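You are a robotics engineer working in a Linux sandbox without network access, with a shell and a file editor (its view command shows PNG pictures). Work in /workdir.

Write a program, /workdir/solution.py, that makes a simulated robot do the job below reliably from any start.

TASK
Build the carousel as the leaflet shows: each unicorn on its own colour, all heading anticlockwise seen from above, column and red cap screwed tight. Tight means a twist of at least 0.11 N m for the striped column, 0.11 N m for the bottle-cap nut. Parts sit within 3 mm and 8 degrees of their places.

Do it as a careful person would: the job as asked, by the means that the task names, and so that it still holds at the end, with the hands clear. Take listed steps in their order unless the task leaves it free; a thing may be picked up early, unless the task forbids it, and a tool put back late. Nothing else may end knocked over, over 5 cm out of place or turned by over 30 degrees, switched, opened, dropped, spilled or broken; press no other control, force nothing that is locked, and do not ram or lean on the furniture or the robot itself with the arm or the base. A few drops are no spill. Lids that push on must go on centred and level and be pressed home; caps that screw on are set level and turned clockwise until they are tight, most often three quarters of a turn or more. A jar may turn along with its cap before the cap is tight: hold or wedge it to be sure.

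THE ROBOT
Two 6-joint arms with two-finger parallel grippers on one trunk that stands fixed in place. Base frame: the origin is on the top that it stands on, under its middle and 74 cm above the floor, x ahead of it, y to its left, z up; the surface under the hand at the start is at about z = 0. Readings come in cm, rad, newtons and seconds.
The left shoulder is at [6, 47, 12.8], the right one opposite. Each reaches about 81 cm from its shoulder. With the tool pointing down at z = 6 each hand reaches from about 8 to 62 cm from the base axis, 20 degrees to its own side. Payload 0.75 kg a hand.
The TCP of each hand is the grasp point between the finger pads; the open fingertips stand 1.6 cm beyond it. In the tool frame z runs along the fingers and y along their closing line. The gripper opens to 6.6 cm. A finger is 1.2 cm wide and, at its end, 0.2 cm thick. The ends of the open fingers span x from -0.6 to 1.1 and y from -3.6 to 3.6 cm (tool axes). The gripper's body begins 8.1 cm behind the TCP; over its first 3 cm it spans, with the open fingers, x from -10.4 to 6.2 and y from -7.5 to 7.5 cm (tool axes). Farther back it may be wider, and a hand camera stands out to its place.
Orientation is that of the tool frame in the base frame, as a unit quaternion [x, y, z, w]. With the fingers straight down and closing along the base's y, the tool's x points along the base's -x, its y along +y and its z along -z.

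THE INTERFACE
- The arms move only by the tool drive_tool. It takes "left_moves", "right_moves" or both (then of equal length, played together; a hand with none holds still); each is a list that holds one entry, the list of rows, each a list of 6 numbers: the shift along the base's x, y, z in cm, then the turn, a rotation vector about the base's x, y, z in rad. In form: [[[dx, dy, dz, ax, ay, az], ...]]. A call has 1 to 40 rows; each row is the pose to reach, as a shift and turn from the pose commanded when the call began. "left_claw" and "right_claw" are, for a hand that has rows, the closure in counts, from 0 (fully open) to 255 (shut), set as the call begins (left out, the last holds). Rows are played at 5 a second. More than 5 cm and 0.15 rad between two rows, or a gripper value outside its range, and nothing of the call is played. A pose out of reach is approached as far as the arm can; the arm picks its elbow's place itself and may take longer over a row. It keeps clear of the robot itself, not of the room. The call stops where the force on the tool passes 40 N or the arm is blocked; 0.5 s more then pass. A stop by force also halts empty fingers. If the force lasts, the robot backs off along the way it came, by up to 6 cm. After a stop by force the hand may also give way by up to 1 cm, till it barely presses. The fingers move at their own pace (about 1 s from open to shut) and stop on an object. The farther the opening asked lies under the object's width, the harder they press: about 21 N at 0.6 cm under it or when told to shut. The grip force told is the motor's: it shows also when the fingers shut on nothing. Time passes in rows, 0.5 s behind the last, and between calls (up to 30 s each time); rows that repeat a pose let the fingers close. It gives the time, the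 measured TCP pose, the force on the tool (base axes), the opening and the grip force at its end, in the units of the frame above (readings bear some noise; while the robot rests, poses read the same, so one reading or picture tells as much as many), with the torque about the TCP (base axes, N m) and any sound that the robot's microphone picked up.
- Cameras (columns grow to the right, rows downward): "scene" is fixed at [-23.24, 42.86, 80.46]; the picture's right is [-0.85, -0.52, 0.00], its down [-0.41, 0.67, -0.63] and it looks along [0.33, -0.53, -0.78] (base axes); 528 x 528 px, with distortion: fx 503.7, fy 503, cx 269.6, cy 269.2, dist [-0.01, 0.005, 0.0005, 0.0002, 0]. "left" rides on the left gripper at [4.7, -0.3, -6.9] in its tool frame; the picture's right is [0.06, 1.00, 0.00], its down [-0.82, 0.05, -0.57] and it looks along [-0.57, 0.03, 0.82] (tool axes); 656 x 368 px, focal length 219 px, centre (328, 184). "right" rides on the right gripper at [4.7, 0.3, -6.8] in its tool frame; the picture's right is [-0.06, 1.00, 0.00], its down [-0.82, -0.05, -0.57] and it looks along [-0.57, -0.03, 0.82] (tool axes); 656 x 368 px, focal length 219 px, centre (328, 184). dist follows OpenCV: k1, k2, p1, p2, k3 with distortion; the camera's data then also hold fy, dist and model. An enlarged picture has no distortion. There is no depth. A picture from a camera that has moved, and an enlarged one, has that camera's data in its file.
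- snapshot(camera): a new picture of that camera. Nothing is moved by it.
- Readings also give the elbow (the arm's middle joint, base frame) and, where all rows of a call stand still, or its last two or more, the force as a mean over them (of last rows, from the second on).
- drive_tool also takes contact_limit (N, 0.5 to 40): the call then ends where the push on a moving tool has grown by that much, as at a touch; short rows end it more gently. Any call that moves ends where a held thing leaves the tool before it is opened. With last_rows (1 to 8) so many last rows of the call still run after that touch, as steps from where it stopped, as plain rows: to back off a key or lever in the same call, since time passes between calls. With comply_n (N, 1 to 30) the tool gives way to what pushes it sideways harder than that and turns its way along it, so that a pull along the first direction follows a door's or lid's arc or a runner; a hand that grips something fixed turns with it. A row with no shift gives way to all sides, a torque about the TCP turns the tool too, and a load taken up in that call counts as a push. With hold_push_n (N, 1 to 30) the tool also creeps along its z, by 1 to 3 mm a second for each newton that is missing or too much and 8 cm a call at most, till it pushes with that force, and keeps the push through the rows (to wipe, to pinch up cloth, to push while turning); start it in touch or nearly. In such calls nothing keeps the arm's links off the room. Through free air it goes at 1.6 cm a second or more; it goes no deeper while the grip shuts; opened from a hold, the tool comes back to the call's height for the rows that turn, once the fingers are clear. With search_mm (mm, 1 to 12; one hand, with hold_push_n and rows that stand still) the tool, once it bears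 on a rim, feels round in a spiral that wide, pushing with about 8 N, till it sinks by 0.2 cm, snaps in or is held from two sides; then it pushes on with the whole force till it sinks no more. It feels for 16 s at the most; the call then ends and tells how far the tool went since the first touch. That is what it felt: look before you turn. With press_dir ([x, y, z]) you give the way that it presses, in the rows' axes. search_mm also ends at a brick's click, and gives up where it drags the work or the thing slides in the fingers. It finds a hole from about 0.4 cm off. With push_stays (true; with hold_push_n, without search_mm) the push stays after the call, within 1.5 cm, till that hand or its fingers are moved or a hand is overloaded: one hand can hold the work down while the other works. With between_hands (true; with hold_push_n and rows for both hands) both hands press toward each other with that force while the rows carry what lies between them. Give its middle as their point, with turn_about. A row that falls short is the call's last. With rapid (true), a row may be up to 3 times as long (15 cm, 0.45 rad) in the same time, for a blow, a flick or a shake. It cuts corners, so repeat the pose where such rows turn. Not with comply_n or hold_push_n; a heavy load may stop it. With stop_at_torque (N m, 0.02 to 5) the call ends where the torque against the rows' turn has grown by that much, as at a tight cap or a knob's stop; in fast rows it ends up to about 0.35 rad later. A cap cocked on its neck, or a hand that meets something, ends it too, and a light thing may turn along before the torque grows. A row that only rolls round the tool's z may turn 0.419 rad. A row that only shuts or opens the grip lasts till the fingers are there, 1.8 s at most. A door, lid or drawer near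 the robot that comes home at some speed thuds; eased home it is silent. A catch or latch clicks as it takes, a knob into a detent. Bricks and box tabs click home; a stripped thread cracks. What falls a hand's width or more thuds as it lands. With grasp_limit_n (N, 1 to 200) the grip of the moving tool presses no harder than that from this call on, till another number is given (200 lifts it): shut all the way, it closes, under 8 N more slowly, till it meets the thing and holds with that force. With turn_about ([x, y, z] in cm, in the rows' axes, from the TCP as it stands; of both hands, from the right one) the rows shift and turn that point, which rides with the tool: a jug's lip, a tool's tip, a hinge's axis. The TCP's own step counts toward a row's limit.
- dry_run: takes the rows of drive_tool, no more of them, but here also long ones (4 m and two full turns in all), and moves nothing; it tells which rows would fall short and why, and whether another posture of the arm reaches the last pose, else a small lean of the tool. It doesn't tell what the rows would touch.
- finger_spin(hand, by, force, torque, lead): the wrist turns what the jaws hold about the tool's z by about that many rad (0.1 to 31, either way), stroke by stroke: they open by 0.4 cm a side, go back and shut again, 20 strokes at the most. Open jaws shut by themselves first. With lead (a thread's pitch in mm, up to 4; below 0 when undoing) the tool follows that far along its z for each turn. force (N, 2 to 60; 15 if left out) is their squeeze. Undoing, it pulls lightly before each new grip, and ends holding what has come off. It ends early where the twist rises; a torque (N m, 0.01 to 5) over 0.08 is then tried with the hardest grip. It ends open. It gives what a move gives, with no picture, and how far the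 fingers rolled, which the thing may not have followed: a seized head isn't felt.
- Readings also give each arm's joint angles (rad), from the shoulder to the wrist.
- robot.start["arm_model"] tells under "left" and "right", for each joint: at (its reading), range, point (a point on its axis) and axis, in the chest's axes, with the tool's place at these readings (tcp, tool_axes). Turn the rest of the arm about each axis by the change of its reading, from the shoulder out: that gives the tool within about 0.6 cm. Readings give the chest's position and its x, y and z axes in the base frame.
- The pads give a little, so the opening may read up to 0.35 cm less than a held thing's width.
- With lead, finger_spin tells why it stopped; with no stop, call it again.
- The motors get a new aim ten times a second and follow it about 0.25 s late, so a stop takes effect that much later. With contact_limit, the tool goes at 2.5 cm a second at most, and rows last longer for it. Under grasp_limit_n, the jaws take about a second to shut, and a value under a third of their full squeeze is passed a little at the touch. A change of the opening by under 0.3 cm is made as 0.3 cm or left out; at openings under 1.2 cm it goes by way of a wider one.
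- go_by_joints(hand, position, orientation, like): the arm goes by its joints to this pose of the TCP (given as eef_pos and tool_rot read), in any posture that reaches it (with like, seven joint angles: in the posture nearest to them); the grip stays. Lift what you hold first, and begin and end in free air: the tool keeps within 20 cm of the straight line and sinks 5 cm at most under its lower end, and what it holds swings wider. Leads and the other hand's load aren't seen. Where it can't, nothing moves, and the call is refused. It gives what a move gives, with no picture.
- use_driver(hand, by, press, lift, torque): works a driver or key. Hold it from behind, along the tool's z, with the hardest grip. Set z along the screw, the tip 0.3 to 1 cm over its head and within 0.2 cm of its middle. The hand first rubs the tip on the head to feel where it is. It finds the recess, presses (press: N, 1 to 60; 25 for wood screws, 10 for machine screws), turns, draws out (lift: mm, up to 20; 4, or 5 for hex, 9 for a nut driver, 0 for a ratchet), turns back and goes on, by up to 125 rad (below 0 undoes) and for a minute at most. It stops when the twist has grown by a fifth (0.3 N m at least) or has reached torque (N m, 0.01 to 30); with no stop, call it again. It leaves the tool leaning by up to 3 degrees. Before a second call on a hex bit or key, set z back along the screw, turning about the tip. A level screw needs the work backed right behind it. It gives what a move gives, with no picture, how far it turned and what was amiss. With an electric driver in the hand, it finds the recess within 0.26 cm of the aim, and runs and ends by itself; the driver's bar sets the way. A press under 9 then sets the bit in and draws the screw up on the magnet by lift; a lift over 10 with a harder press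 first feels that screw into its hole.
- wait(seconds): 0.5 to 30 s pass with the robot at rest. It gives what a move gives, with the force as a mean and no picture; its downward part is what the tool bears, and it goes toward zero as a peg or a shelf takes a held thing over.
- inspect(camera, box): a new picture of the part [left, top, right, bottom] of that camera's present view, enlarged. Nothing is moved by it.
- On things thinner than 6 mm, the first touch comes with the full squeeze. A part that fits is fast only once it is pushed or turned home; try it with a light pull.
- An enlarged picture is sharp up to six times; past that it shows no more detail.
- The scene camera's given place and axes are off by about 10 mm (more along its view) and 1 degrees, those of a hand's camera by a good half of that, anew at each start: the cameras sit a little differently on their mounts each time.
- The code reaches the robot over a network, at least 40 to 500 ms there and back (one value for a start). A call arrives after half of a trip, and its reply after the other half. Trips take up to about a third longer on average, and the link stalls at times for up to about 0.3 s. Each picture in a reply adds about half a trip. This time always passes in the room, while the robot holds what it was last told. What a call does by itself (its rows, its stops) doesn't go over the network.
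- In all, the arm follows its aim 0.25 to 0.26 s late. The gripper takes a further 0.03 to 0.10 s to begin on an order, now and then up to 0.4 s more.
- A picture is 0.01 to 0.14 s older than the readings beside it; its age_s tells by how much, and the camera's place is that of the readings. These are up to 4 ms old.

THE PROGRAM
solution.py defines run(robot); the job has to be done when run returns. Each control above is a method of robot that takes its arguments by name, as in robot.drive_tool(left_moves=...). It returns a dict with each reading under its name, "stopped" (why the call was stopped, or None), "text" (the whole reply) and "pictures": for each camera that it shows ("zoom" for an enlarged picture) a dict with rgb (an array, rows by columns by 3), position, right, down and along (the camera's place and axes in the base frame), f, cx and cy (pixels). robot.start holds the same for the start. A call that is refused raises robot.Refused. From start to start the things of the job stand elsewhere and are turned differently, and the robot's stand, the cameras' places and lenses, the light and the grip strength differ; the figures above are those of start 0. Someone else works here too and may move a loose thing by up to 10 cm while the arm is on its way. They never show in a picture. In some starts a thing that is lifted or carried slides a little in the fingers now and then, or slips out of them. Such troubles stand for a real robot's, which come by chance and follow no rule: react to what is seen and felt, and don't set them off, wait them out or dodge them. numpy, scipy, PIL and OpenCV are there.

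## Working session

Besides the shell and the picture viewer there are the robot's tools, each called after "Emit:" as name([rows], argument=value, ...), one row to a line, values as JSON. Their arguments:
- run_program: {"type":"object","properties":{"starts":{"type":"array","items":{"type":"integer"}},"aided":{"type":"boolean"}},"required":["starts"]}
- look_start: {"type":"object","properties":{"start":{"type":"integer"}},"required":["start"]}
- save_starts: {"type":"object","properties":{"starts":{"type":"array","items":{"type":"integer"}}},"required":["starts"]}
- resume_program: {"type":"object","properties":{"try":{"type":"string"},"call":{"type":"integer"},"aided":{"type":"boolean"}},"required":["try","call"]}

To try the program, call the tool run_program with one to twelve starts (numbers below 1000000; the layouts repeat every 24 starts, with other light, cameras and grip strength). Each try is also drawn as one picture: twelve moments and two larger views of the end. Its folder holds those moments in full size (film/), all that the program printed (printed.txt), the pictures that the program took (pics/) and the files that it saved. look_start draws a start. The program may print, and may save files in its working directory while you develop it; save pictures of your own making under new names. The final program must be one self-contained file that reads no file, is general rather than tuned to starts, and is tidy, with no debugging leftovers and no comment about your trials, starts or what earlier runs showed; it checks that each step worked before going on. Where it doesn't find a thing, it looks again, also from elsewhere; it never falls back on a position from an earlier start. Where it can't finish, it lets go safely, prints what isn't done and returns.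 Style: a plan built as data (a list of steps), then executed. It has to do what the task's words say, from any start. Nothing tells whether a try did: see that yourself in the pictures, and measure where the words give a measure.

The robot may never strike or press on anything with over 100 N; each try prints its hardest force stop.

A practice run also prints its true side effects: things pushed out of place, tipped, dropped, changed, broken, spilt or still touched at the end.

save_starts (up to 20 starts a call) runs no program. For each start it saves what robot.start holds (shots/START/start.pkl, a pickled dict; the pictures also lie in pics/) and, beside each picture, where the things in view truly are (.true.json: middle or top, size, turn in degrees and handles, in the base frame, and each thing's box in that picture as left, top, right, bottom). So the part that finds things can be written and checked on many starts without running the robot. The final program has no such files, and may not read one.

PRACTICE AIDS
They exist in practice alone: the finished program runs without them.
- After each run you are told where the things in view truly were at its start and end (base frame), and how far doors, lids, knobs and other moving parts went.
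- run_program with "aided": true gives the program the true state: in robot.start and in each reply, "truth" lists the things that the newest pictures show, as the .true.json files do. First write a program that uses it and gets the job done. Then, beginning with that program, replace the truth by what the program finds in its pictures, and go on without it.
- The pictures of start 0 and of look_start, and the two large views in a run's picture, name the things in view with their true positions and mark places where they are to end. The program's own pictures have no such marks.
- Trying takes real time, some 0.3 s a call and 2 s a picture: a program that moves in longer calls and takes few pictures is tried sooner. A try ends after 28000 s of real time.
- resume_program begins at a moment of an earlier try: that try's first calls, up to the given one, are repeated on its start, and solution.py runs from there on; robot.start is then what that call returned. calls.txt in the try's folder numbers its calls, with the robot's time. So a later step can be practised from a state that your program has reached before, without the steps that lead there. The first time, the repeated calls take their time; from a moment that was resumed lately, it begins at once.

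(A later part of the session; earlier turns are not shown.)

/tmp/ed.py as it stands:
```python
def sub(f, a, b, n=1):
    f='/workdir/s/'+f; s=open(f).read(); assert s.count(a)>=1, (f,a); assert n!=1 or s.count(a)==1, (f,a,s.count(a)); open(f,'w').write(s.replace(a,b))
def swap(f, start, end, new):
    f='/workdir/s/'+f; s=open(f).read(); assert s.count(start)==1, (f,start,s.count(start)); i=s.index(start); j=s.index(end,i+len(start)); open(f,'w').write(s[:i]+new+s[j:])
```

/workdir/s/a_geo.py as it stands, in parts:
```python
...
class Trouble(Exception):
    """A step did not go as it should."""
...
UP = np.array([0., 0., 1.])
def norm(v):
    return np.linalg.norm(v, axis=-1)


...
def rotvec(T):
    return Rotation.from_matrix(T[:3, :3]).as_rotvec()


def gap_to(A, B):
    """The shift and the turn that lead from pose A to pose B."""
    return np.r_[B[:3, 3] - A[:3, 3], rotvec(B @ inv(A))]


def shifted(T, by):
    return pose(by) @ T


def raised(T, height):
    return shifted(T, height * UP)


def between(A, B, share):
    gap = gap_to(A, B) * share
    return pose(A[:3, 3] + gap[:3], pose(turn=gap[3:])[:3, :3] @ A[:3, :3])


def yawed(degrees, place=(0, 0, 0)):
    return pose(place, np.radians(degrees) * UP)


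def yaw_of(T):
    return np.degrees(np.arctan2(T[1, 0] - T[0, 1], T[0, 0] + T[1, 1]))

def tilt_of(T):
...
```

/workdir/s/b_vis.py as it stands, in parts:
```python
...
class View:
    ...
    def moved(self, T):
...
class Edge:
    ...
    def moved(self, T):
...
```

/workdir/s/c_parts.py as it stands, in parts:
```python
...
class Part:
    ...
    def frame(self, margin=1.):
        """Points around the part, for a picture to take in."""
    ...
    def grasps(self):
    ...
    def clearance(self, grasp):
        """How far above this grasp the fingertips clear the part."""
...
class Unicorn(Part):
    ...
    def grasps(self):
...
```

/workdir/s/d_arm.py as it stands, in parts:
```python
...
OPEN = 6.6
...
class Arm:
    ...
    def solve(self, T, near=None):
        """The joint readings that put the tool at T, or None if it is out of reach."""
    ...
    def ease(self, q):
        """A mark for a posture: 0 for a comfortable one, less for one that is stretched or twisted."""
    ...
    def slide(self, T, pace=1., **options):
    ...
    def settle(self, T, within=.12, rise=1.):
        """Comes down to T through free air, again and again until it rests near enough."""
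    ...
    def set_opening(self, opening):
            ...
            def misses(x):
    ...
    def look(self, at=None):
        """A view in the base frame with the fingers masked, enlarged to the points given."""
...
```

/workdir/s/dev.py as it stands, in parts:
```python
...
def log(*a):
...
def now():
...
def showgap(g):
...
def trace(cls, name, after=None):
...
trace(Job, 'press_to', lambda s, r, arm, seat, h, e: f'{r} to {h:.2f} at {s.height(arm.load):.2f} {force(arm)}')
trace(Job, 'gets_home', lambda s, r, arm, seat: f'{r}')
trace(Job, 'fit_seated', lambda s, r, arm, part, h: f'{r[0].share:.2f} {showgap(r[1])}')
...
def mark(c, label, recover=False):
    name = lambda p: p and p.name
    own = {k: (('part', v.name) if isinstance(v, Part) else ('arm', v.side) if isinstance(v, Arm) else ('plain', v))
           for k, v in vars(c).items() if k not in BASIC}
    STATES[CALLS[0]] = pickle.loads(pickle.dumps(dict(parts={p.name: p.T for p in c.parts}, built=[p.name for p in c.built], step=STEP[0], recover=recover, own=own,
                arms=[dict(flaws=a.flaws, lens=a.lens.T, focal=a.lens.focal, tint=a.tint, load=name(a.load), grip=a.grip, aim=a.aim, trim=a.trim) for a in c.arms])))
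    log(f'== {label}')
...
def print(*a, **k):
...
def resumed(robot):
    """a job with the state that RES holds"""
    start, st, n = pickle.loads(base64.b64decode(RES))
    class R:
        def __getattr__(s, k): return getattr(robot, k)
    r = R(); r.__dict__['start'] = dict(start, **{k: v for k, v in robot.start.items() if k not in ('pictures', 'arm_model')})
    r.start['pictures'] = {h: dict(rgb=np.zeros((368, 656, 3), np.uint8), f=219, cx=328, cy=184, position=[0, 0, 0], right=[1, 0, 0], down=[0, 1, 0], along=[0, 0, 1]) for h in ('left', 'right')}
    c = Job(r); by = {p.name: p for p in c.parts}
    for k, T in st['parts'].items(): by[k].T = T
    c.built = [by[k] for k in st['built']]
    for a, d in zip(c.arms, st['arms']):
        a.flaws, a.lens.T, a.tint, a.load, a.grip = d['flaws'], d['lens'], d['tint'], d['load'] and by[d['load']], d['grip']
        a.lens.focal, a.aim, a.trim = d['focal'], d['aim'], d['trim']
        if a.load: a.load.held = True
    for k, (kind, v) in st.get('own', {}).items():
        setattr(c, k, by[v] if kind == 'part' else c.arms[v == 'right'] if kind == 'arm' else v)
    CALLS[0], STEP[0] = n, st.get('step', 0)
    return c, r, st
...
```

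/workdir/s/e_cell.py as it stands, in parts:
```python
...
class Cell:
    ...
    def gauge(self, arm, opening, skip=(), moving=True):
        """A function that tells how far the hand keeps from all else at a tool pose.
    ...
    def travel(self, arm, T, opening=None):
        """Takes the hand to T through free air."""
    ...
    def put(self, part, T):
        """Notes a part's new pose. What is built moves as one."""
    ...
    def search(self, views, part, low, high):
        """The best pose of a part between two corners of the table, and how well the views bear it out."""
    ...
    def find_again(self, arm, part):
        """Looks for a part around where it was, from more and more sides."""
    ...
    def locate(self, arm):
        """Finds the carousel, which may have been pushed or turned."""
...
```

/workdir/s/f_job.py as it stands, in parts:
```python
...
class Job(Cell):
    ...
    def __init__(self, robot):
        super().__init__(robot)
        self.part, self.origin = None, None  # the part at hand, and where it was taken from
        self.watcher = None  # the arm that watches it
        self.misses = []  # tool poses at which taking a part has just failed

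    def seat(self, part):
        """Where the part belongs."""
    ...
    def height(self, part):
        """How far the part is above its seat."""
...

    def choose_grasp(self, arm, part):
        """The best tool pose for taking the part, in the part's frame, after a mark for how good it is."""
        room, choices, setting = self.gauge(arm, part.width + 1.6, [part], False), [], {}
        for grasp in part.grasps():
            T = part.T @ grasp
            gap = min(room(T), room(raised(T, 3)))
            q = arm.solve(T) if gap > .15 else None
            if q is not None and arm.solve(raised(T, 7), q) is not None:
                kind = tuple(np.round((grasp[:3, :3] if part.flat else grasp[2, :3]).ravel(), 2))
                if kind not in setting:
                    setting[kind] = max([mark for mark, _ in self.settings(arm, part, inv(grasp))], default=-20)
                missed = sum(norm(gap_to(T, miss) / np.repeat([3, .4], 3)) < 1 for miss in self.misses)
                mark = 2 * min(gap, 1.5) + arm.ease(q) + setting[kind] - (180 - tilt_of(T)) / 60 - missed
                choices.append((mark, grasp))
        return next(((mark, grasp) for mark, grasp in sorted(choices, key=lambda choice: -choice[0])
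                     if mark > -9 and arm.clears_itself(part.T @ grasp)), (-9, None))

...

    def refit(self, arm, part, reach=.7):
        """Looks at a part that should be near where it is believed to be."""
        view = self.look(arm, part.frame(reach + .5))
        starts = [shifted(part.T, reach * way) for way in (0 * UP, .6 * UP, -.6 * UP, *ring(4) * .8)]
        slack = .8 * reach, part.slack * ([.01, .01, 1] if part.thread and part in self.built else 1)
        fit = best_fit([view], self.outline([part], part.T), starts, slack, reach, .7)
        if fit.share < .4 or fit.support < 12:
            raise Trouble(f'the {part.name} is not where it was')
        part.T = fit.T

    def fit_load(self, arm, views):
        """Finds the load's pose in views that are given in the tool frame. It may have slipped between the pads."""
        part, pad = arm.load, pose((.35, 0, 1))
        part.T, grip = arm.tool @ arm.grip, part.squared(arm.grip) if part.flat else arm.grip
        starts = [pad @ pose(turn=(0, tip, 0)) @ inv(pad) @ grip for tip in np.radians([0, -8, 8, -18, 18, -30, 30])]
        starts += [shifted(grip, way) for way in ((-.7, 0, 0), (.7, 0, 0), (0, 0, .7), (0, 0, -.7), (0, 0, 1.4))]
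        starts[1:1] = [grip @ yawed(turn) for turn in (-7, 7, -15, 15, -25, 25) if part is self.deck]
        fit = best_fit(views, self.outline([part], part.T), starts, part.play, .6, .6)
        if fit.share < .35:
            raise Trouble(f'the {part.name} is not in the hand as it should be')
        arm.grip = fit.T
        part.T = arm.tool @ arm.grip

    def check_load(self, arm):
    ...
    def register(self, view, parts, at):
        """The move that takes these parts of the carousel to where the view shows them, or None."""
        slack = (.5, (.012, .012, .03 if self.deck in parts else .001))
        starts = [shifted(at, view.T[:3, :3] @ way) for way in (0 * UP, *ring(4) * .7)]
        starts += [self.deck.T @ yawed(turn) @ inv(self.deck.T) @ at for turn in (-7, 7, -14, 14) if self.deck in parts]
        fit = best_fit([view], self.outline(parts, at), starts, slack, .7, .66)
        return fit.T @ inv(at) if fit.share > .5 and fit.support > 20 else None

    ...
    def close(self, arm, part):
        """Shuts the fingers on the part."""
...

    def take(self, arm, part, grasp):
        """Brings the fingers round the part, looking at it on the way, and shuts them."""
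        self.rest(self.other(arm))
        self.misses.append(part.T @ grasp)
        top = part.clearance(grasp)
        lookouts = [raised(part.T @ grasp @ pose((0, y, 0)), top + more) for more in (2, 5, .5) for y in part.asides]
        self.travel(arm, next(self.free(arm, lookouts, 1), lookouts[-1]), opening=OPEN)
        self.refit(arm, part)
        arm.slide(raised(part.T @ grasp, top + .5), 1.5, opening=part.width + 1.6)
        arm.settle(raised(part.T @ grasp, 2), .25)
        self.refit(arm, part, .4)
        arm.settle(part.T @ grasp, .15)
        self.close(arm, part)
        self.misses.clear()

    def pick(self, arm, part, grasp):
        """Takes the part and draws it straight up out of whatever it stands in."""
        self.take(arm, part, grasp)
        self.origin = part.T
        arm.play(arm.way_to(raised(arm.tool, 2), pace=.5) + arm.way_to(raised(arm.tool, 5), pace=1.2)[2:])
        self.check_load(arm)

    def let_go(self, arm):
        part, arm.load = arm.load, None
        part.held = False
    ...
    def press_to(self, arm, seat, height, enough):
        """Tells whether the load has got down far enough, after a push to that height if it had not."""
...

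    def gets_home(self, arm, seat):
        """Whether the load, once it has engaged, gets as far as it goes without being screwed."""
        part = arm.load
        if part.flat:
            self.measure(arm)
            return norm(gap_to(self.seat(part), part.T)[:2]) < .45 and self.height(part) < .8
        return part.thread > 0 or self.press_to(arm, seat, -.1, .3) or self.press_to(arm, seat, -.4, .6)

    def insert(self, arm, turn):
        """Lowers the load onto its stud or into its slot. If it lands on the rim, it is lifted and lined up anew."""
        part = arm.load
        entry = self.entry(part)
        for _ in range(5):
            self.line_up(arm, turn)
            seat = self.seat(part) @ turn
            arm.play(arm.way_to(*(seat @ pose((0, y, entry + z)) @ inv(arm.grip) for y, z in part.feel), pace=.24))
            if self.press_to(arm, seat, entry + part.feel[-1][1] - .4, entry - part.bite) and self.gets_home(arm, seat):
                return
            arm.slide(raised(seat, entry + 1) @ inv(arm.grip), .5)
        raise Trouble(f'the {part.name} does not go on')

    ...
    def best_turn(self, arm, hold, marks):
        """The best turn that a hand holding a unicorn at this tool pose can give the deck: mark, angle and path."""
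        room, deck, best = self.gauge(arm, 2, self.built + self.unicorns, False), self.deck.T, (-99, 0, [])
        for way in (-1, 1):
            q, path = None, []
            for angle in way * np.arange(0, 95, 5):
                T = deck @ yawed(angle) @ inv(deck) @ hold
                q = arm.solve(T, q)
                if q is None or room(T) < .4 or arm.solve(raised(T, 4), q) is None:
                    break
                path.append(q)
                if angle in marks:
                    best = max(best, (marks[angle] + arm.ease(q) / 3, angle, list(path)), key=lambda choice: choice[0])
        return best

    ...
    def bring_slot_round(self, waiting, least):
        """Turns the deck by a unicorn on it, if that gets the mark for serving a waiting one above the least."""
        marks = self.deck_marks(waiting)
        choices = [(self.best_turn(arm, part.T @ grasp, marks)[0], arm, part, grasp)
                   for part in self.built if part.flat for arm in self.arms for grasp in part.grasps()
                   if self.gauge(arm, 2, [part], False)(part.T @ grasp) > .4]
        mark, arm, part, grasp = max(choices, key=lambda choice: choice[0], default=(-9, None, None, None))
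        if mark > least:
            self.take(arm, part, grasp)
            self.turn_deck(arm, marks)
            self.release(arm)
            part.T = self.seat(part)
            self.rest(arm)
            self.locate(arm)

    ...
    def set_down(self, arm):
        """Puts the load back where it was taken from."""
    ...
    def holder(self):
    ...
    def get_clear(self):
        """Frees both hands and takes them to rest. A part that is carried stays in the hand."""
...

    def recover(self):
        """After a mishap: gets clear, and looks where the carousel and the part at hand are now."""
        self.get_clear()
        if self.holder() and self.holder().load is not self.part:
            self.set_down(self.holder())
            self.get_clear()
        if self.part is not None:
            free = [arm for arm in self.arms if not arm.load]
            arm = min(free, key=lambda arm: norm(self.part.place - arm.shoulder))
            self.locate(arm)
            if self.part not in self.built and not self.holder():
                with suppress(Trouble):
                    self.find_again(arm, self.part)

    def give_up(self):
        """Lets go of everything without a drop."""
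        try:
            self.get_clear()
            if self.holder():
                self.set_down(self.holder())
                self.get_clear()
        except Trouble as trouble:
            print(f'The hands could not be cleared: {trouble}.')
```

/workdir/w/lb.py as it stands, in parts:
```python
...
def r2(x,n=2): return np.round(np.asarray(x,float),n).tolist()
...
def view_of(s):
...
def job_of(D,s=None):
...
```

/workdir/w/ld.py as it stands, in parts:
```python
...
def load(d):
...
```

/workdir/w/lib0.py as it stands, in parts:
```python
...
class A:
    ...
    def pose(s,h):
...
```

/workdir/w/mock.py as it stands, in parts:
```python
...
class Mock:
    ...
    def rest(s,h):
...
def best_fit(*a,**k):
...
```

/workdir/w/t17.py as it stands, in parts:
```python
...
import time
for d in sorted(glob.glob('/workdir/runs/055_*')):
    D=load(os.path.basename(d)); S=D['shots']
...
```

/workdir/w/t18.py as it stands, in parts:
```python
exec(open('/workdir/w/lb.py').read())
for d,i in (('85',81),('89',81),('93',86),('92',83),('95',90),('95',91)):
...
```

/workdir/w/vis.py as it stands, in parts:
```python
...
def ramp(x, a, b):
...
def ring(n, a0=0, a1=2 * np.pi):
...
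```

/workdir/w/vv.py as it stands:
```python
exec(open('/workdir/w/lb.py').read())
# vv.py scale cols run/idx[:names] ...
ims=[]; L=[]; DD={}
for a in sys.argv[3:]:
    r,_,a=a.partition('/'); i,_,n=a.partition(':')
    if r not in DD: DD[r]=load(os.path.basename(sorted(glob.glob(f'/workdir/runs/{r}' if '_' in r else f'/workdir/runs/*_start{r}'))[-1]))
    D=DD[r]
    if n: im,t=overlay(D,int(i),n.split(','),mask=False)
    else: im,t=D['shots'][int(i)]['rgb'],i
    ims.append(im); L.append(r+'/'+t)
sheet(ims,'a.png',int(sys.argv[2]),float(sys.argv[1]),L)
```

```bash
cd /workdir/s; mkdir -p old/v055; cp [a-z]_*.py dev.py old/v055/; cat > /tmp/e1.py <<'EOF'
exec(open('/tmp/ed.py').read())
f='f_job.py'
sub(f,"""        self.misses = []  # tool poses at which taking a part has just failed
""","""        self.misses = []  # the parts and tool poses with which taking has just failed
""")
sub(f,"""    def choose_grasp(self, arm, part):
""","""    def missed(self, T):
        \"\"\"How often taking a part has just failed at about this tool pose.\"\"\"
        return sum(norm(gap_to(T, miss) / np.repeat([3, .4], 3)) < 1 for _, miss in self.misses)

    def choose_grasp(self, arm, part):
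""")
sub(f,"""                missed = sum(norm(gap_to(T, miss) / np.repeat([3, .4], 3)) < 1 for miss in self.misses)
                mark = 2 * min(gap, 1.5) + arm.ease(q) + setting[kind] - (180 - tilt_of(T)) / 60 - missed
""","""                mark = 2 * min(gap, 1.5) + arm.ease(q) + setting[kind] - (180 - tilt_of(T)) / 60 - self.missed(T)
""")
swap(f,"    def refit(","    def fit_load(","""    def refit(self, arm, part, reach=.7):
        \"\"\"Looks at a part that should be near where it is believed to be.\"\"\"
        view, outline = self.look(arm, part.frame(reach + .5)), self.outline([part], part.T)
        slack = .8 * reach, part.slack * ([.01, .01, 1] if part.thread and part in self.built else 1)
        for ways in ((0 * UP, .6 * UP, -.6 * UP, *ring(4) * .8), ring(10) * 1.4):
            fit = best_fit([view], outline, [shifted(part.T, reach * way) for way in ways], slack, reach, .7)
            if fit.share > .4 and fit.support > 12:
                part.T = fit.T
                return
        raise Trouble(f'the {part.name} is not where it was')

""")
sub(f,"""        if fit.share < .35:
            raise Trouble(f'the {part.name} is not in the hand as it should be')
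        arm.grip = fit.T
        part.T = arm.tool @ arm.grip
""","""        if fit.share > .35:
            arm.grip = fit.T
        elif not part.flat:
            raise Trouble(f'the {part.name} is not in the hand as it should be')
        part.T = arm.tool @ arm.grip
""")
sub(f,"""        \"\"\"Finds the load's pose in views that are given in the tool frame. It may have slipped between the pads.\"\"\"
""","""        \"\"\"Finds the load's pose in views that are given in the tool frame. It may have slipped between the pads.

        A flat one can be all but hidden in both views, and is then taken to sit as it did.\"\"\"
""")
sub(f,"""        slack = (.5, (.012, .012, .03 if self.deck in parts else .001))
""","""        rock = .04 if parts == [self.deck] else .012
        slack = (.5, (rock, rock, .03 if self.deck in parts else .001))
""")
swap(f,"    def take(","    def pick(","""    def take(self, arm, part, grasp):
        \"\"\"Brings the fingers round the part, looking at it on the way, and shuts them.\"\"\"
        self.rest(self.other(arm))
        self.misses.append((part, part.T @ grasp))
        was, top, room = part.place, part.clearance(grasp), self.gauge(arm, part.width + 1.6, [part])
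        lookouts = [raised(part.T @ grasp @ pose((0, y, 0)), top + more) for more in (2, 5, .5) for y in part.asides]
        lookouts = [T for T in lookouts for above in [raised(part.T @ grasp, top + .5)]
                    if min(room(between(T, above, share)) for share in np.linspace(0, 1, 6)) > .7 * min(room(above), 1)]
        if not lookouts:
            raise Trouble(f'the {arm.side} hand cannot get over the {part.name}')
        self.travel(arm, next(self.free(arm, lookouts, 1), lookouts[-1]), opening=OPEN)
        self.refit(arm, part)
        arm.set_opening(part.width + 1.6)
        arm.slide(raised(part.T @ grasp, top + .5), 1.5)
        arm.settle(raised(part.T @ grasp, 2), .25)
        self.refit(arm, part, .4)
        arm.settle(part.T @ grasp, .15)
        self.close(arm, part)
        self.misses.clear()
        for other in self.unicorns if part.flat and part not in self.built else ():  # their board may have slid
            if other is not part and other not in self.built:
                other.T = shifted(other.T, (part.place - was) * [.7, .7, 0])

""")
swap(f,"    def gets_home(","    def insert(","""    def gets_home(self, arm, seat):
        \"\"\"Whether the load, once it has engaged, gets as far as it goes without being screwed.\"\"\"
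        part, deck = arm.load, self.deck
        if not part.flat:
            return part.thread > 0 or self.press_to(arm, seat, -.1, .3) or self.press_to(arm, seat, -.4, .6)
        move = self.register(self.look(arm, deck.frame(.3)), [deck], deck.T)
        if move is not None:  # the deck rocks under the hand, and rights itself afterwards
            self.put(deck, shifted(deck.T, (moved(move, deck.place) - deck.place) * [1, 1, 0]) @ yawed(yaw_of(move)))
        return norm(gap_to(self.seat(part), part.T)[:2]) < .5 and self.height(part) < .8

""")
sub(f,"""                if q is None or room(T) < .4 or arm.solve(raised(T, 4), q) is None:
""","""                if q is None or room(T) < min(.4, .6 * room(hold)) or arm.solve(raised(T, 4), q) is None:
""")
sub(f,"""        choices = [(self.best_turn(arm, part.T @ grasp, marks)[0], arm, part, grasp)
                   for part in self.built if part.flat for arm in self.arms for grasp in part.grasps()
                   if self.gauge(arm, 2, [part], False)(part.T @ grasp) > .4]
""","""        choices = [(self.best_turn(arm, T, marks)[0] - self.missed(T) - ramp(norm(T[:3, 3] - arm.shoulder), 40, 60),
                    arm, part, grasp)
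                   for part in self.built if part.flat for arm in self.arms for grasp in part.grasps()
                   for T in [part.T @ grasp] if self.gauge(arm, 2, [part], False)(T) > .55]
""")
swap(f,"    def recover(","    def give_up(","""    def recover(self):
        \"\"\"After a mishap: gets clear, and looks where the carousel and the parts at hand are now.\"\"\"
        self.get_clear()
        if self.holder() and self.holder().load is not self.part:
            self.set_down(self.holder())
            self.get_clear()
        parts = [part for part in self.parts if part is self.part or part in dict(self.misses)]
        if parts:
            free = [arm for arm in self.arms if not arm.load]
            arm = min(free, key=lambda arm: norm(parts[0].place - arm.shoulder))
            self.locate(arm)
            for part in parts:
                if part.flat and part in self.built:
                    part.T = self.seat(part)
                elif part not in self.built and not part.held:
                    with suppress(Trouble):
                        self.find_again(arm, part)

""")
EOF
python /tmp/e1.py; sed -n '/class Unicorn/,/feel/p' c_parts.py; cat /tmp/ed.py; cat ../w/mock.py | head -80
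```

```text
class Unicorn(Part):
    """A flat figure on a stick, heading along its x."""
    turns, width, hold, asides = range(0, 360, 15), .35, (.35, .8, 4.1), [4.5, -4.5]
    flat, play = True, ((.3, .03, .3), (.008, .06, .008))
    feel, bite = [(0, -.15), (.3, -.2), (-.3, -.25), (.3, -.3), (0, -.35), (0, -1.1)], .6
def sub(f, a, b, n=1):
    f='/workdir/s/'+f; s=open(f).read(); assert s.count(a)>=1, (f,a); assert n!=1 or s.count(a)==1, (f,a,s.count(a)); open(f,'w').write(s.replace(a,b))
def swap(f, start, end, new):
    f='/workdir/s/'+f; s=open(f).read(); assert s.count(start)==1, (f,start,s.count(start)); i=s.index(start); j=s.index(end,i+len(start)); open(f,'w').write(s[:i]+new+s[j:])
"""logic test: ideal robot, ideal sight"""
import os,sys,pickle,glob,json,random
k=int(sys.argv[1]); RATE=float(sys.argv[2]) if len(sys.argv)>2 else 0
os.makedirs(f'/workdir/w/mock/{k}',exist_ok=True); os.chdir(f'/workdir/w/mock/{k}')
for f in sorted(glob.glob('/workdir/s/[a-z]_*.py')): exec(compile(open(f).read(),f,'exec'))
random.seed(k)
L={}
for f in glob.glob(f'/workdir/shots/{k}/**/*.true.json',recursive=True):
    D=json.load(open(f))
    for x in (D if isinstance(D,list) else D.get('things',D)): L[x['name']]=x
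TN={'spacer':'spacer','cap':'nut','deck':'carousel deck','canopy':'striped canopy','column':'column','base':'carousel base'}
def true_pose(part):
    t=[x for n,x in L.items() if (TN.get(part.name) or part.colour+' carousel') in n]
    if not t: print('layout incomplete',part.name); os._exit(0)
    t=t[0]; return yawed(t['yaw']-90*(part.name=='deck'),np.array(t['centre'])-[0,0,t['size'][2]/2])
class Mock:
    class Refused(Exception): pass
    def __init__(s):
        s.start=pickle.load(open(f'/workdir/shots/{k}/start.pkl','rb')); s.r={a:b for a,b in s.start.items() if a not in('pictures','truth')}
        s.arms={h:Arm(s,s.r,h) for h in('left','right')}; s.cmd={h:a.q for h,a in s.arms.items()}; s.turned=0
        for a in s.arms.values(): a.limits=np.array(s.start['arm_model'][a.side]['range'])[JOINTS]
    def rest(s,h):
        a=s.arms[h]; q=s.cmd[h]+a.droop(s.cmd[h])[0]; j=np.zeros(7); j[JOINTS]=q; T=a.chain(q)[0]
        s.r[h+'_joint angles']=j.tolist(); s.r[h+'_eef_pos']=T[:3,3].tolist()
        M=np.eye(4)
        for i in range(2):
            p,R=moved(M,a.pivots[i]),cv2.Rodrigues(M[:3,:3]@a.axes[i]*(q[i]-a.zero[i]))[0]; M=pose(p-R@p,R)@M
        s.r[h+'_elbow']=moved(M,a.pivots[2]).tolist()
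    def reply(s,dt,**m):
        s.r['time']+=dt; return dict(dict(s.r,stopped=None,text='',pictures={}),**m)
    def go_by_joints(s,hand,position,orientation,like):
        a=s.arms[hand]; q=a.solve(pose(position,Rotation.from_quat(orientation).as_matrix()),np.array(like)[JOINTS]); s.cmd[hand]=s.cmd[hand] if q is None else q; s.rest(hand); return s.reply(1)
    def drive_tool(s,stop_at_torque=None,**k):
        h='left' if 'left_moves' in k else 'right'; a=s.arms[h]; rows=np.array(k[h+'_moves'][0]); T0=P=a.chain(s.cmd[h])[0]; stop=None
        Ts=[pose(T0[:3,3]+r[:3],pose(turn=r[3:])[:3,:3]@T0[:3,:3]) for r in rows]
        for A,B in zip([T0]+Ts,Ts):
            g=gap_to(A,B); roll=abs(unit(g[3:])@A[:3,2])>.999
            if norm(g[:3])>5 or norm(g[3:])>(.419 if roll else .15): raise s.Refused(f'row too long {g}')
        if stop_at_torque:
            s.turned+=1
            if s.turned%2==0: Ts=Ts[:len(Ts)//2]; stop='torque'
        for T in Ts:
            q=a.solve(T,s.cmd[h])
            if q is None: print('row out of reach',r2(s.cmd[h]),[f.name for f in traceback.extract_stack()[-9:-4]]); continue
            s.cmd[h]=q
        s.rest(h)
        if h+'_claw' in k:
            o=6.6*(1-k[h+'_claw']/255); tool=a.tool
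            near=[p for p in CELL[0].parts if p.T is not None and p.distance(moved(inv(p.T),moved(tool,[[.3,0,1]])))[0]<.3]
            s.r[h+'_opening']=round(max([o]+[p.width-.1 for p in near]),2)
        s.r[h+'_wrist_torque']=(-.25*a.tool[:3,2]).tolist()
        return s.reply(len(Ts)*.2+.8,stopped=stop)
    def dry_run(s,**k): return dict(text='every row is in reach',stopped=None)
    def snapshot(s,camera,box=None):
        a=s.arms[camera]; T=a.tool@a.lens.T
        p=dict(rgb=np.full((368,656,3),100,np.uint8),f=219,cx=328,cy=184,position=T[:3,3],right=T[:3,0],down=T[:3,1],along=T[:3,2])
        return s.reply(.5,pictures={camera:p,'zoom':p})
    inspect=snapshot
class Fit:
    def __init__(s,views,outline,guess,slack,reach=.6):
        for v in views: outline(v.eye(guess))
        s.T,s.share,s.support,s.sought,s.merit,s.spread=guess,.9,100,110,90,np.zeros(6)+.01
_bf=best_fit
def best_fit(*a,**k):
    f=_bf(*a,**k)
    if random.random()<RATE: f.share=.1
    return f
def _search(self,views,part,low,high):
    T=part.T if part.T is not None else true_pose(part)
    return (.8,.8,T) if (T[:2,3]>low).all() and (T[:2,3]<high).all() else (0,0,None)
Cell.search=_search
def _fb(self,view):
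    f=Fit([],None,true_pose(self.base),None); return f
Cell.find_base=_fb
Arm.find_mount=lambda s:1.
if os.path.exists('/workdir/w/mock_more.py'): exec(open('/workdir/w/mock_more.py').read())
exec(compile(open('/workdir/s/dev.py').read(),'/workdir/s/dev.py','exec'))
def save(r): pass
run(Mock())
```

```bash
cd /workdir/s; cat > /tmp/e2.py <<'EOF'
exec(open('/tmp/ed.py').read())
f='f_job.py'
swap(f,"        was, top, room = part.place","        self.refit(arm, part)\n        arm.set_opening","""        was, top, room = part.place, part.clearance(grasp), self.gauge(arm, part.width + 1.6, [part], False)
        above = raised(part.T @ grasp, top + .5)
        lookouts = [raised(above @ pose((0, y, 0)), more) for more in (1.5, 4.5, 0) for y in part.asides]
        lookouts = (T for T in lookouts if all(room(between(T, above, share)) > .5 for share in np.arange(0, 1, .2)))
        self.travel(arm, next(self.free(arm, lookouts, 1), above), opening=OPEN)
""")
f='dev.py'
sub(f,"""('arm', v.side) if isinstance(v, Arm) else ('plain', v))""","""('arm', v.side) if isinstance(v, Arm) else ('misses', [(p.name, T) for p, T in v]) if k == 'misses' else ('plain', v))""")
sub(f,"""c.arms[v == 'right'] if kind == 'arm' else v)""","""c.arms[v == 'right'] if kind == 'arm' else [(by[n], T) for n, T in v] if kind == 'misses' else [] if k == 'misses' else v)""")
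sub(f,"""trace(Job, 'gets_home', lambda s, r, arm, seat: f'{r}')""","""trace(Job, 'gets_home', lambda s, r, arm, seat: f'{r} off {showgap(gap_to(s.seat(arm.load), arm.load.T))}')""")
EOF
python /tmp/e2.py; cd ../w; cat > t19.py <<'EOF'
exec(open('/workdir/w/lb.py').read())
for d in sorted(glob.glob('/workdir/runs/055_*')):
    D=load(os.path.basename(d)); S=D['shots']; res=[]
    for i,s in enumerate(S):
        if s['tag']=='refit' and (i==0 or S[i-1]['tag']!='refit'):
            c=job_of(D,s); v=view_of(s)
            p=min(c.parts,key=lambda p:norm((p.place-s['tool'][:3,3])[:2]) if not p.flat else abs(abs(moved(inv(p.T),s['tool'][:3,3])[1])-4.5)+norm((p.place-s['tool'][:3,3])[:2])/4-1)
            if not p.flat or i<30: continue
            reach=.7; out=[]
            for sl in ((.03,.03,.3),(.05,.07,.3)):
                starts=[shifted(p.T,reach*w) for w in (0*UP,.6*UP,-.6*UP,*ring(4)*.8)]
                f=best_fit([v],c.outline([p],p.T),starts,(.8*reach,sl),reach,.7)
                out.append(f'{f.share:.2f} {r2(np.degrees(rotvec(inv(p.T)@f.T))[:2],0)}')
            res.append('/'.join(out).replace('.0,',',').replace('.0]',']'))
    print(d[-2:],' '.join(res))
EOF
python t19.py
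```

```text
84 0.75 [0, 1]/0.76 [0, 1] 0.79 [1, -1]/0.76 [1, -1] 0.76 [0, -0]/0.76 [0, -0] 0.77 [-1, -0]/0.78 [-1, -0] 0.78 [-1, 0]/0.76 [-1, -0]
85 0.76 [-1, 0]/0.77 [-1, -0] 0.75 [-1, 0]/0.74 [-1, 0] 0.71 [-2, 1]/0.71 [-2, 1] 0.77 [-2, 0]/0.77 [-2, -0] 0.30 [1, -1]/0.30 [1, -1] 0.68 [0, 0]/0.68 [0, 0]
86 0.80 [1, -0]/0.81 [1, -0] 0.78 [-1, 0]/0.78 [-2, 0] 0.78 [-1, 1]/0.78 [-1, 1] 0.80 [-1, 0]/0.80 [-1, 0] 0.82 [-1, 0]/0.82 [-1, 0]
87 0.77 [1, 0]/0.78 [1, 0] 0.78 [1, -0]/0.78 [1, -0] 0.75 [1, 0]/0.76 [1, 0] 0.77 [-0, 0]/0.77 [-0, 1] 0.77 [-0, 0]/0.78 [-0, 0]
88 0.82 [1, -1]/0.82 [1, -1] 0.78 [-1, 0]/0.78 [-1, 0] 0.79 [-1, -0]/0.79 [-1, -0] 0.79 [-1, 1]/0.79 [-1, 1] 0.79 [-1, -0]/0.79 [-1, -0]
89 0.72 [-1, 0]/0.72 [-1, 0] 0.73 [-1, -0]/0.73 [-1, -0] 0.85 [-1, 0]/0.85 [-1, 0] 0.75 [-1, -0]/0.75 [-1, -0] 0.30 [1, -1]/0.34 [1, -1] 0.76 [-0, -0]/0.76 [-0, -0]
90 0.86 [1, -0]/0.86 [1, -0] 0.79 [1, -0]/0.79 [1, -0] 0.77 [-1, -0]/0.77 [-1, -0] 0.76 [-4, -1]/0.76 [-4, -0] 0.77 [-1, 0]/0.77 [-1, 0] 0.80 [-1, -0]/0.80 [-1, -0]
91 0.82 [-0, -0]/0.82 [-0, -0] 0.77 [1, 0]/0.77 [1, 0] 0.80 [-1, 0]/0.81 [-1, 0] 0.78 [-2, 0]/0.77 [-2, 0] 0.79 [-1, -0]/0.79 [-1, -0]
92 0.79 [-1, -0]/0.79 [-1, -0] 0.82 [-0, 0]/0.82 [-0, 0] 0.77 [-1, 0]/0.76 [-1, 0] 0.79 [-1, -0]/0.78 [-1, -0] 0.13 [-1, 1]/0.15 [-1, 1] 0.76 [0, -0]/0.76 [0, -0]
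93 0.66 [-1, -0]/0.67 [-1, -0] 0.68 [-1, -0]/0.68 [-1, -0] 0.73 [-1, 0]/0.72 [-1, 0] 0.71 [-1, -0]/0.69 [-1, -0] 0.33 [1, -0]/0.33 [1, -1] 0.72 [-0, -0]/0.71 [-0, -0]
94 0.77 [2, -1]/0.77 [2, -1] 0.79 [0, -0]/0.79 [0, -0] 0.77 [-0, 0]/0.77 [-0, 0] 0.79 [-0, 0]/0.79 [-0, 0] 0.82 [0, -0]/0.77 [0, -0]
95 0.83 [0, -1]/0.83 [0, -1] 0.83 [-1, -0]/0.83 [-1, -0] 0.82 [-1, -0]/0.81 [-1, -0] 0.80 [-1, -0]/0.81 [-2, -0] 0.49 [0, 4]/0.58 [-0, 5]
```

```bash
cd /workdir/s; cat > /tmp/e3.py <<'EOF'
exec(open('/tmp/ed.py').read())
f='f_job.py'
sub(f,"""part.slack * ([.01, .01, 1] if part.thread and part in self.built else 1)""","""part.slack * (1 if part not in self.built else [.01, .01, 1] if part.thread else [2, 2, .5])""")
EOF
python /tmp/e3.py; awk 'length>120{print FILENAME": "FNR}' [a-z]_*.py; nproc; cd ../w; (for a in "23" "13" "5 0.1" "23 0.1"; do (timeout 500 python mock.py $a > "/tmp/mock_${a// /_}.txt" 2>&1; echo "$a: $(tail -n 8 "/tmp/mock_${a// /_}.txt")") ; done); cat /workdir/s/res.sh
```

```text
2
23: 777 c364 s15 The carousel is built.
777 c364 s15 wall 54 peak MB 152
13: 800 c373 s15 The carousel is built.
800 c373 s15 wall 63 peak MB 152
5 0.1: 314 c146 s4 Trouble: the column is not in the hand as it should be.
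579 c274 s8 Trouble: the carousel is not where it was.
631 c299 s9 Trouble: the carousel is not where it was.
756 c356 s11 Trouble: the canopy is not in the hand as it should be.
827 c392 s12 Trouble: the cap is not in the hand as it should be.
864 c412 s12 Trouble: the carousel is not where it was.
944 c451 s15 The carousel is built.
944 c451 s15 wall 65 peak MB 152
23 0.1: 379 c180 s5 Trouble: the carousel is not where it was.
504 c245 s6 Trouble: the carousel is not where it was.
520 c254 s6 Trouble: the carousel is not where it was.
694 c330 s9 Trouble: the carousel is not where it was.
724 c343 s9 Trouble: the carousel is not where it was.
830 c388 s10 Trouble: the carousel is not where it was.
1012 c480 s15 The carousel is built.
1012 c480 s15 wall 61 peak MB 152
#!/bin/sh
# res.sh RUN CALL exp.py
cd /workdir/s; python3 - "$1" "$2" <<'PY'
import pickle,sys,base64
D=pickle.load(open(f'/workdir/runs/{sys.argv[1]}/shots.pkl','rb')); n=int(sys.argv[2])
open('res.py','w').write('RES = %r\n'%base64.b64encode(pickle.dumps((D['start'],D['states'][n],n))))
PY
./mk.sh dev.py res.py $3
```

```bash
cd /workdir/s; echo "UNTIL = 11" > /tmp/until.py; ./res.sh 055_start95 335 /tmp/until.py; ls -la ../solution.py
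```

```text
-rw-r--r-- 1 agent agent 113273 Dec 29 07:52 ../solution.py
```

Emit:
resume_program(try="055_start95", call=335)

```text
start 95: the program ran to its end; ended at 836 s after 44 calls; force stops 0; side effects: none; picture: runs/056_start95/film.png
truly, at the start (base frame, cm): carousel base middle [16.5, 0.6, 3.8], turned 100.0 degrees; wooden spacer middle [29.3, -16.3, 1.3], turned -145.0 degrees; carousel deck middle [29.4, 25.8, 1.6], turned 4.0 degrees; pink carousel unicorn middle [20.3, -24.4, 4.2], turned 89.0 degrees; yellow carousel unicorn middle [26.3, -24.5, 4.2], turned 89.0 degrees; green carousel unicorn middle [14.3, -24.3, 4.2], turned 89.0 degrees; blue carousel unicorn middle [20.5, -15.4, 4.2], turned 89.0 degrees; purple carousel unicorn middle [14.5, -15.3, 4.2], turned 89.0 degrees; striped canopy middle [7.0, 27.1, 3.0], turned -87.0 degrees; striped column middle [6.4, -15.1, 6.8], turned -91.0 degrees; bottle-cap nut middle [20.0, -33.6, 0.7], turned 83.0 degrees; rider board middle [15.8, -19.8, 1.1], turned 89.0 degrees; canopy board middle [15.8, 27.6, 0.3], turned 93.0 degrees
truly, at the end (base frame, cm): carousel base middle [16.6, -0.4, 3.8], turned 98.0 degrees; wooden spacer middle [16.5, -0.3, 3.7], turned -48.0 degrees; carousel deck middle [16.6, -0.3, 5.4], turned 162.0 degrees; pink carousel unicorn middle [18.3, 5.1, 8.3], turned 162.0 degrees; yellow carousel unicorn middle [11.9, 3.1, 8.3], turned -126.0 degrees; green carousel unicorn middle [12.1, -3.6, 8.3], turned -54.0 degrees; blue carousel unicorn middle [18.4, -5.6, 8.3], turned 18.0 degrees; purple carousel unicorn middle [22.3, -0.3, 8.3], turned 90.0 degrees; striped canopy middle [7.0, 27.1, 3.0], turned -87.0 degrees; striped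 column middle [16.6, -0.4, 12.7], turned -85.0 degrees; bottle-cap nut middle [20.0, -33.6, 0.7], turned 83.0 degrees; rider board middle [15.8, -20.6, 1.1], turned 89.0 degrees; canopy board middle [15.8, 27.6, 0.3], turned 93.0 degrees; carousel leaflet middle [-16.1, 9.8, 13.3], turned 89.0 degrees
836 c379 s11 wall 130 peak MB 134
```

```bash
cd /workdir/runs; cut -c1-220 056_start95/log.txt
```

```text
741 c335 == fifth unicorn on its colour
741 c335 choose -9.0 None None
741 c335 set_aside False
747 c339 refit yellow unicorn 1x[#0 sh 0.74 sup 146 d [0.1, -0.08, -0.02] [0.6, -0.4, 2.6]]
753 c342 settle n1 [0.02, 0.0, -0.06] [-0.3, -0.2, -0.2]
753 c343 refit yellow unicorn 7x[#1 sh 0.55 sup 106 d [0.19, 0.11, 0.03] [-1.2, 0.7, 0.9]]
755 c344 settle n1 [0.01, -0.01, 0.2] [-0.1, -0.1, 0.2]
757 c345 take left yellow unicorn grip [2.27, -0.0, 4.65] [-0.45, 0.0, -0.89] F [0.1, -0.2, 0.0] M [0.15, -0.05, -0.05] open 0.19
762 c346 turn_deck deck [15.94, -0.86, 4.47] yaw 71.4 tilt [0.1, 0.2] h -0.24 F [2.6, -7.2, 5.8] M [0.46, 0.14, -0.21] open 0.19
772 c351 search deck 1 [0.82, 0.35] [15.93, -0.64, 4.36] yaw 72.2 tilt [0.1, -0.0] 
772 c351 bring_slot_round 
772 c351 choose 1.3 right blue unicorn
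782 c355 refit blue unicorn 2x[#3 sh 0.70 sup 153 d [-0.29, -0.81, -0.29] [0.4, 0.1, 0.4]]
788 c358 settle n1 [0.04, 0.12, 0.23] [0.5, 0.0, -0.0]
788 c359 refit blue unicorn 7x[#4 sh 0.47 sup 97 d [-0.21, 0.22, -0.03] [-0.2, -0.1, -0.1]]
790 c360 settle n1 [0.03, 0.09, 0.08] [0.3, 0.1, -0.2]
792 c361 take right blue unicorn grip [2.16, -0.0, 4.56] [-0.45, -0.0, -0.89] F [1.6, 4.2, 0.8] M [-0.03, 0.09, -0.05] open 0.19
811 c366 settle n1 [0.04, 0.04, 0.14] [0.4, -0.3, -0.0]
814 c367 watch [19.1, 10.4, 14.6] [-0.03, -0.62, -0.79]
814 c368 register True 1x[#5 sh 0.89 sup 188 d [0.13, 0.18, 0.03] [0.8, 0.4, -0.1]]
814 c369 register True 1x[#6 sh 0.87 sup 200 d [-0.02, -0.37, 0.07] [-1.1, -0.3, 0.3]]
814 c369 measure 1x[#5,6 sh 0.75 sup 124 d [-0.08, 0.0, 0.13] [0.3, 0.5, 0.2]] off [-0.17, -0.16, 2.29] [-0.1, -1.2, -0.2]
819 c371 settle n2 [0.07, 0.05, 0.02] [-0.0, 0.0, -0.1]
819 c371 line_up 
823 c372 press_to True to -0.29 at 0.02 F [-1.9, -4.1, -3.0] M [0.16, -0.25, -0.11] open 0.19
823 c373 register True 1x[#7 sh 0.88 sup 158 d [0.08, 0.1, -0.0] [0.0, -0.0, -0.6]]
823 c373 gets_home True off [-0.05, -0.03, 0.02] [0.1, 0.1, 0.6]
823 c373 insert [-0.05, -0.03, 0.02] [0.1, 0.1, 0.6] F [-1.9, -4.1, -3.0] M [0.16, -0.25, -0.11] open 0.19
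836 c378 watch [22.2, 6.1, 15.5] [-0.17, -0.54, -0.82]
836 c379 register True 1x[#8 sh 0.86 sup 188 d [-0.09, -0.34, 0.05] [-1.1, -0.3, 0.2]]
836 c379 fit_seated 0.82 [-0.04, -0.0, 0.06] [0.0, 0.0, 0.5]
836 c379 check_seat blue unicorn 1x[#8 sh 0.82 sup 105 d [-0.04, -0.0, 0.06] [0.0, 0.0, 0.5]] [17.74, -6.02, 4.83] yaw 17.7 tilt [0.2, 0.2]  base 
836 c379 PRINT wall 130 peak MB 134
```

```bash
cd /workdir/runs; python3 - <<'EOF'
import re,glob,collections
S=collections.defaultdict(list)
for f in glob.glob('05[35]_*/log.txt'):
    prev=None
    for l in open(f):
        m=re.match(r'\d+ c\d+ (refit|register|measure|check_load|fit_seated) (.*)',l)
        if not m or 'FAILED' in l: 
            if ' take ' in l: prev=None
            continue
        k,r=m.groups()
        sh=re.search(r'sh (\d\.\d+)',r)
        if k=='refit':
            n='unicorn' if 'unicorn' in r else r.split()[0]
            k=f'refit {n} '+('2' if prev==n else '1'); prev=n
        S[k].append((float(sh.group(1)) if sh else float(r.split()[0]),f[4:11]+'#'+(re.search(r'#([\d,]+)',r) or [0,''])[1]))
for k,v in sorted(S.items()):
    v.sort(); print(k,len(v),'med',v[len(v)//2][0],v[:5])
EOF
```

```text
check_load 222 med 0.86 [(0.6, 'start58#42'), (0.62, 'start94#92'), (0.66, 'start49#39'), (0.66, 'start56#48'), (0.67, 'start55#102')]
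fit_seated 247 med 0.81 [(0.19, 'start52#'), (0.32, 'start89#'), (0.54, 'start92#'), (0.55, 'start86#'), (0.56, 'start94#')]
measure 447 med 0.72 [(0.35, 'start54#89,90'), (0.4, 'start52#89,90'), (0.4, 'start52#95,96'), (0.41, 'start54#87,88'), (0.42, 'start91#67,68')]
refit canopy 1 21 med 0.83 [(0.77, 'start56#102'), (0.77, 'start89#92'), (0.77, 'start94#90'), (0.78, 'start54#92'), (0.8, 'start55#99')]
refit canopy 2 21 med 0.79 [(0.69, 'start55#100'), (0.73, 'start94#91'), (0.76, 'start48#92'), (0.76, 'start54#93'), (0.77, 'start58#106')]
refit cap 1 63 med 0.92 [(0.72, 'start84#101'), (0.76, 'start94#97'), (0.78, 'start93#104'), (0.81, 'start56#109'), (0.81, 'start88#94')]
refit cap 2 114 med 0.93 [(0.76, 'start89#109'), (0.78, 'start93#105'), (0.81, 'start52#135'), (0.84, 'start49#119'), (0.84, 'start88#104')]
refit column 1 46 med 0.74 [(0.48, 'start95#50'), (0.67, 'start57#37'), (0.67, 'start87#42'), (0.69, 'start57#43'), (0.69, 'start58#52')]
refit column 2 137 med 0.77 [(0.49, 'start95#51'), (0.5, 'start95#52'), (0.51, 'start95#53'), (0.54, 'start95#54'), (0.57, 'start87#44')]
refit deck 1 23 med 0.96 [(0.9, 'start59#28'), (0.92, 'start95#33'), (0.94, 'start58#33'), (0.94, 'start91#29'), (0.95, 'start85#28')]
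refit deck 2 23 med 0.95 [(0.91, 'start92#29'), (0.92, 'start58#34'), (0.92, 'start94#31'), (0.93, 'start50#35'), (0.93, 'start54#31')]
refit spacer 1 23 med 0.79 [(0.7, 'start91#20'), (0.71, 'start89#22'), (0.72, 'start51#21'), (0.73, 'start57#23'), (0.74, 'start95#26')]
refit spacer 2 23 med 0.75 [(0.52, 'start57#24'), (0.66, 'start89#23'), (0.67, 'start93#21'), (0.68, 'start91#21'), (0.69, 'start52#25')]
refit unicorn 1 118 med 0.77 [(0.48, 'start95#90'), (0.62, 'start52#99'), (0.63, 'start58#93'), (0.65, 'start58#86'), (0.68, 'start58#96')]
refit unicorn 2 117 med 0.76 [(0.43, 'start93#62'), (0.52, 'start54#84'), (0.55, 'start85#66'), (0.56, 'start56#85'), (0.56, 'start90#79')]
register 1156 med 0.86 [(0.32, 'start56#92'), (0.33, 'start90#86'), (0.35, 'start59#75'), (0.35, 'start91#90'), (0.43, 'start92#78')]
```

```bash
cd /workdir/runs; grep -B2 -A4 "fit_seated 0.32" 055_start89/log.txt | cut -c1-200; grep -B2 -A4 "fit_seated 0.19" 053_start52/log.txt | cut -c1-200; grep "refit column" 055_start95/log.txt | cut -c1-200; cd ../w; python vv.py 1 2 055_start95/50:column 055_start95/52:column 055_start93/62:pur 056_start95/4:blue && echo ok
```

```text
651 c264 watch [26.1, -10.9, 17.8] [-0.06, 0.64, -0.77]
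651 c265 register True 1x[#65 sh 0.85 sup 277 d [0.1, 0.01, 0.09] [-1.1, -0.4, -1.3]]
651 c265 fit_seated 0.32 [-0.07, 0.0, 0.05] [-0.4, 0.0, 2.5]
659 c267 watch [25.1, 6.2, 14.3] [0.05, -0.57, -0.82]
659 c268 register True 5x[#66 sh 0.87 sup 303 d [-0.08, 0.07, -0.14] [-0.3, -0.1, 1.2]]
659 c268 fit_seated 0.72 [0.04, -0.0, 0.04] [-1.2, -4.3, 0.3]
659 c268 check_seat green unicorn 1x[#66 sh 0.72 sup 76 d [0.04, -0.0, 0.04] [-1.2, -4.3, 0.3]] [24.99, -3.95, 4.74] yaw 72.9 tilt [-0.1, 0.1]  base 
900 c362 watch [7.3, -8.6, 18.2] [0.5, 0.58, -0.64]
900 c363 register True 1x[#97 sh 0.84 sup 211 d [0.46, -0.56, -0.42] [-1.0, -1.2, -1.3]]
900 c363 fit_seated 0.19 [0.02, -0.02, -0.01] [1.3, 1.9, -0.1]
910 c365 watch [11.3, 9.6, 13.6] [0.39, -0.77, -0.5]
910 c366 register True 5x[#98 sh 0.80 sup 193 d [-0.25, 0.42, 0.4] [1.1, 0.5, 1.6]]
910 c366 fit_seated 0.74 [0.03, -0.01, 0.04] [5.1, 0.4, -1.0]
910 c366 check_seat pink unicorn 1x[#98 sh 0.74 sup 197 d [0.03, -0.01, 0.04] [5.1, 0.4, -1.0]] [15.89, 1.47, 4.79] yaw -127.4 tilt [-0.4, 0.2]  base 
325 c132 refit column 1x[#42 sh 0.71 sup 89 d [-0.12, -0.6, 0.23] [-0.3, 0.3, 0.0]]
329 c135 refit column 1x[#43 sh 0.79 sup 118 d [-0.04, -0.08, 0.07] [-1.1, 0.7, -0.0]]
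369 c157 refit column 7x[#50 sh 0.48 sup 70 d [-0.35, 0.36, 0.0] [0.0, 0.0, -0.0]]
391 c166 refit column 7x[#51 sh 0.49 sup 73 d [0.19, 0.11, -0.28] [0.0, 0.0, -0.0]]
412 c175 refit column 7x[#52 sh 0.50 sup 74 d [0.57, 0.16, 0.02] [0.0, 0.0, 0.0]]
438 c185 refit column 7x[#53 sh 0.51 sup 77 d [-0.43, 0.27, -0.12] [0.0, 0.0, 0.0]]
462 c195 refit column 7x[#54 sh 0.54 sup 78 d [0.46, 0.32, 0.02] [0.0, 0.0, -0.0]]
472 c204 refit column 7x[#55 sh 0.57 sup 80 d [0.14, 0.04, 0.08] [0.0, 0.0, -0.0]]
ok
```

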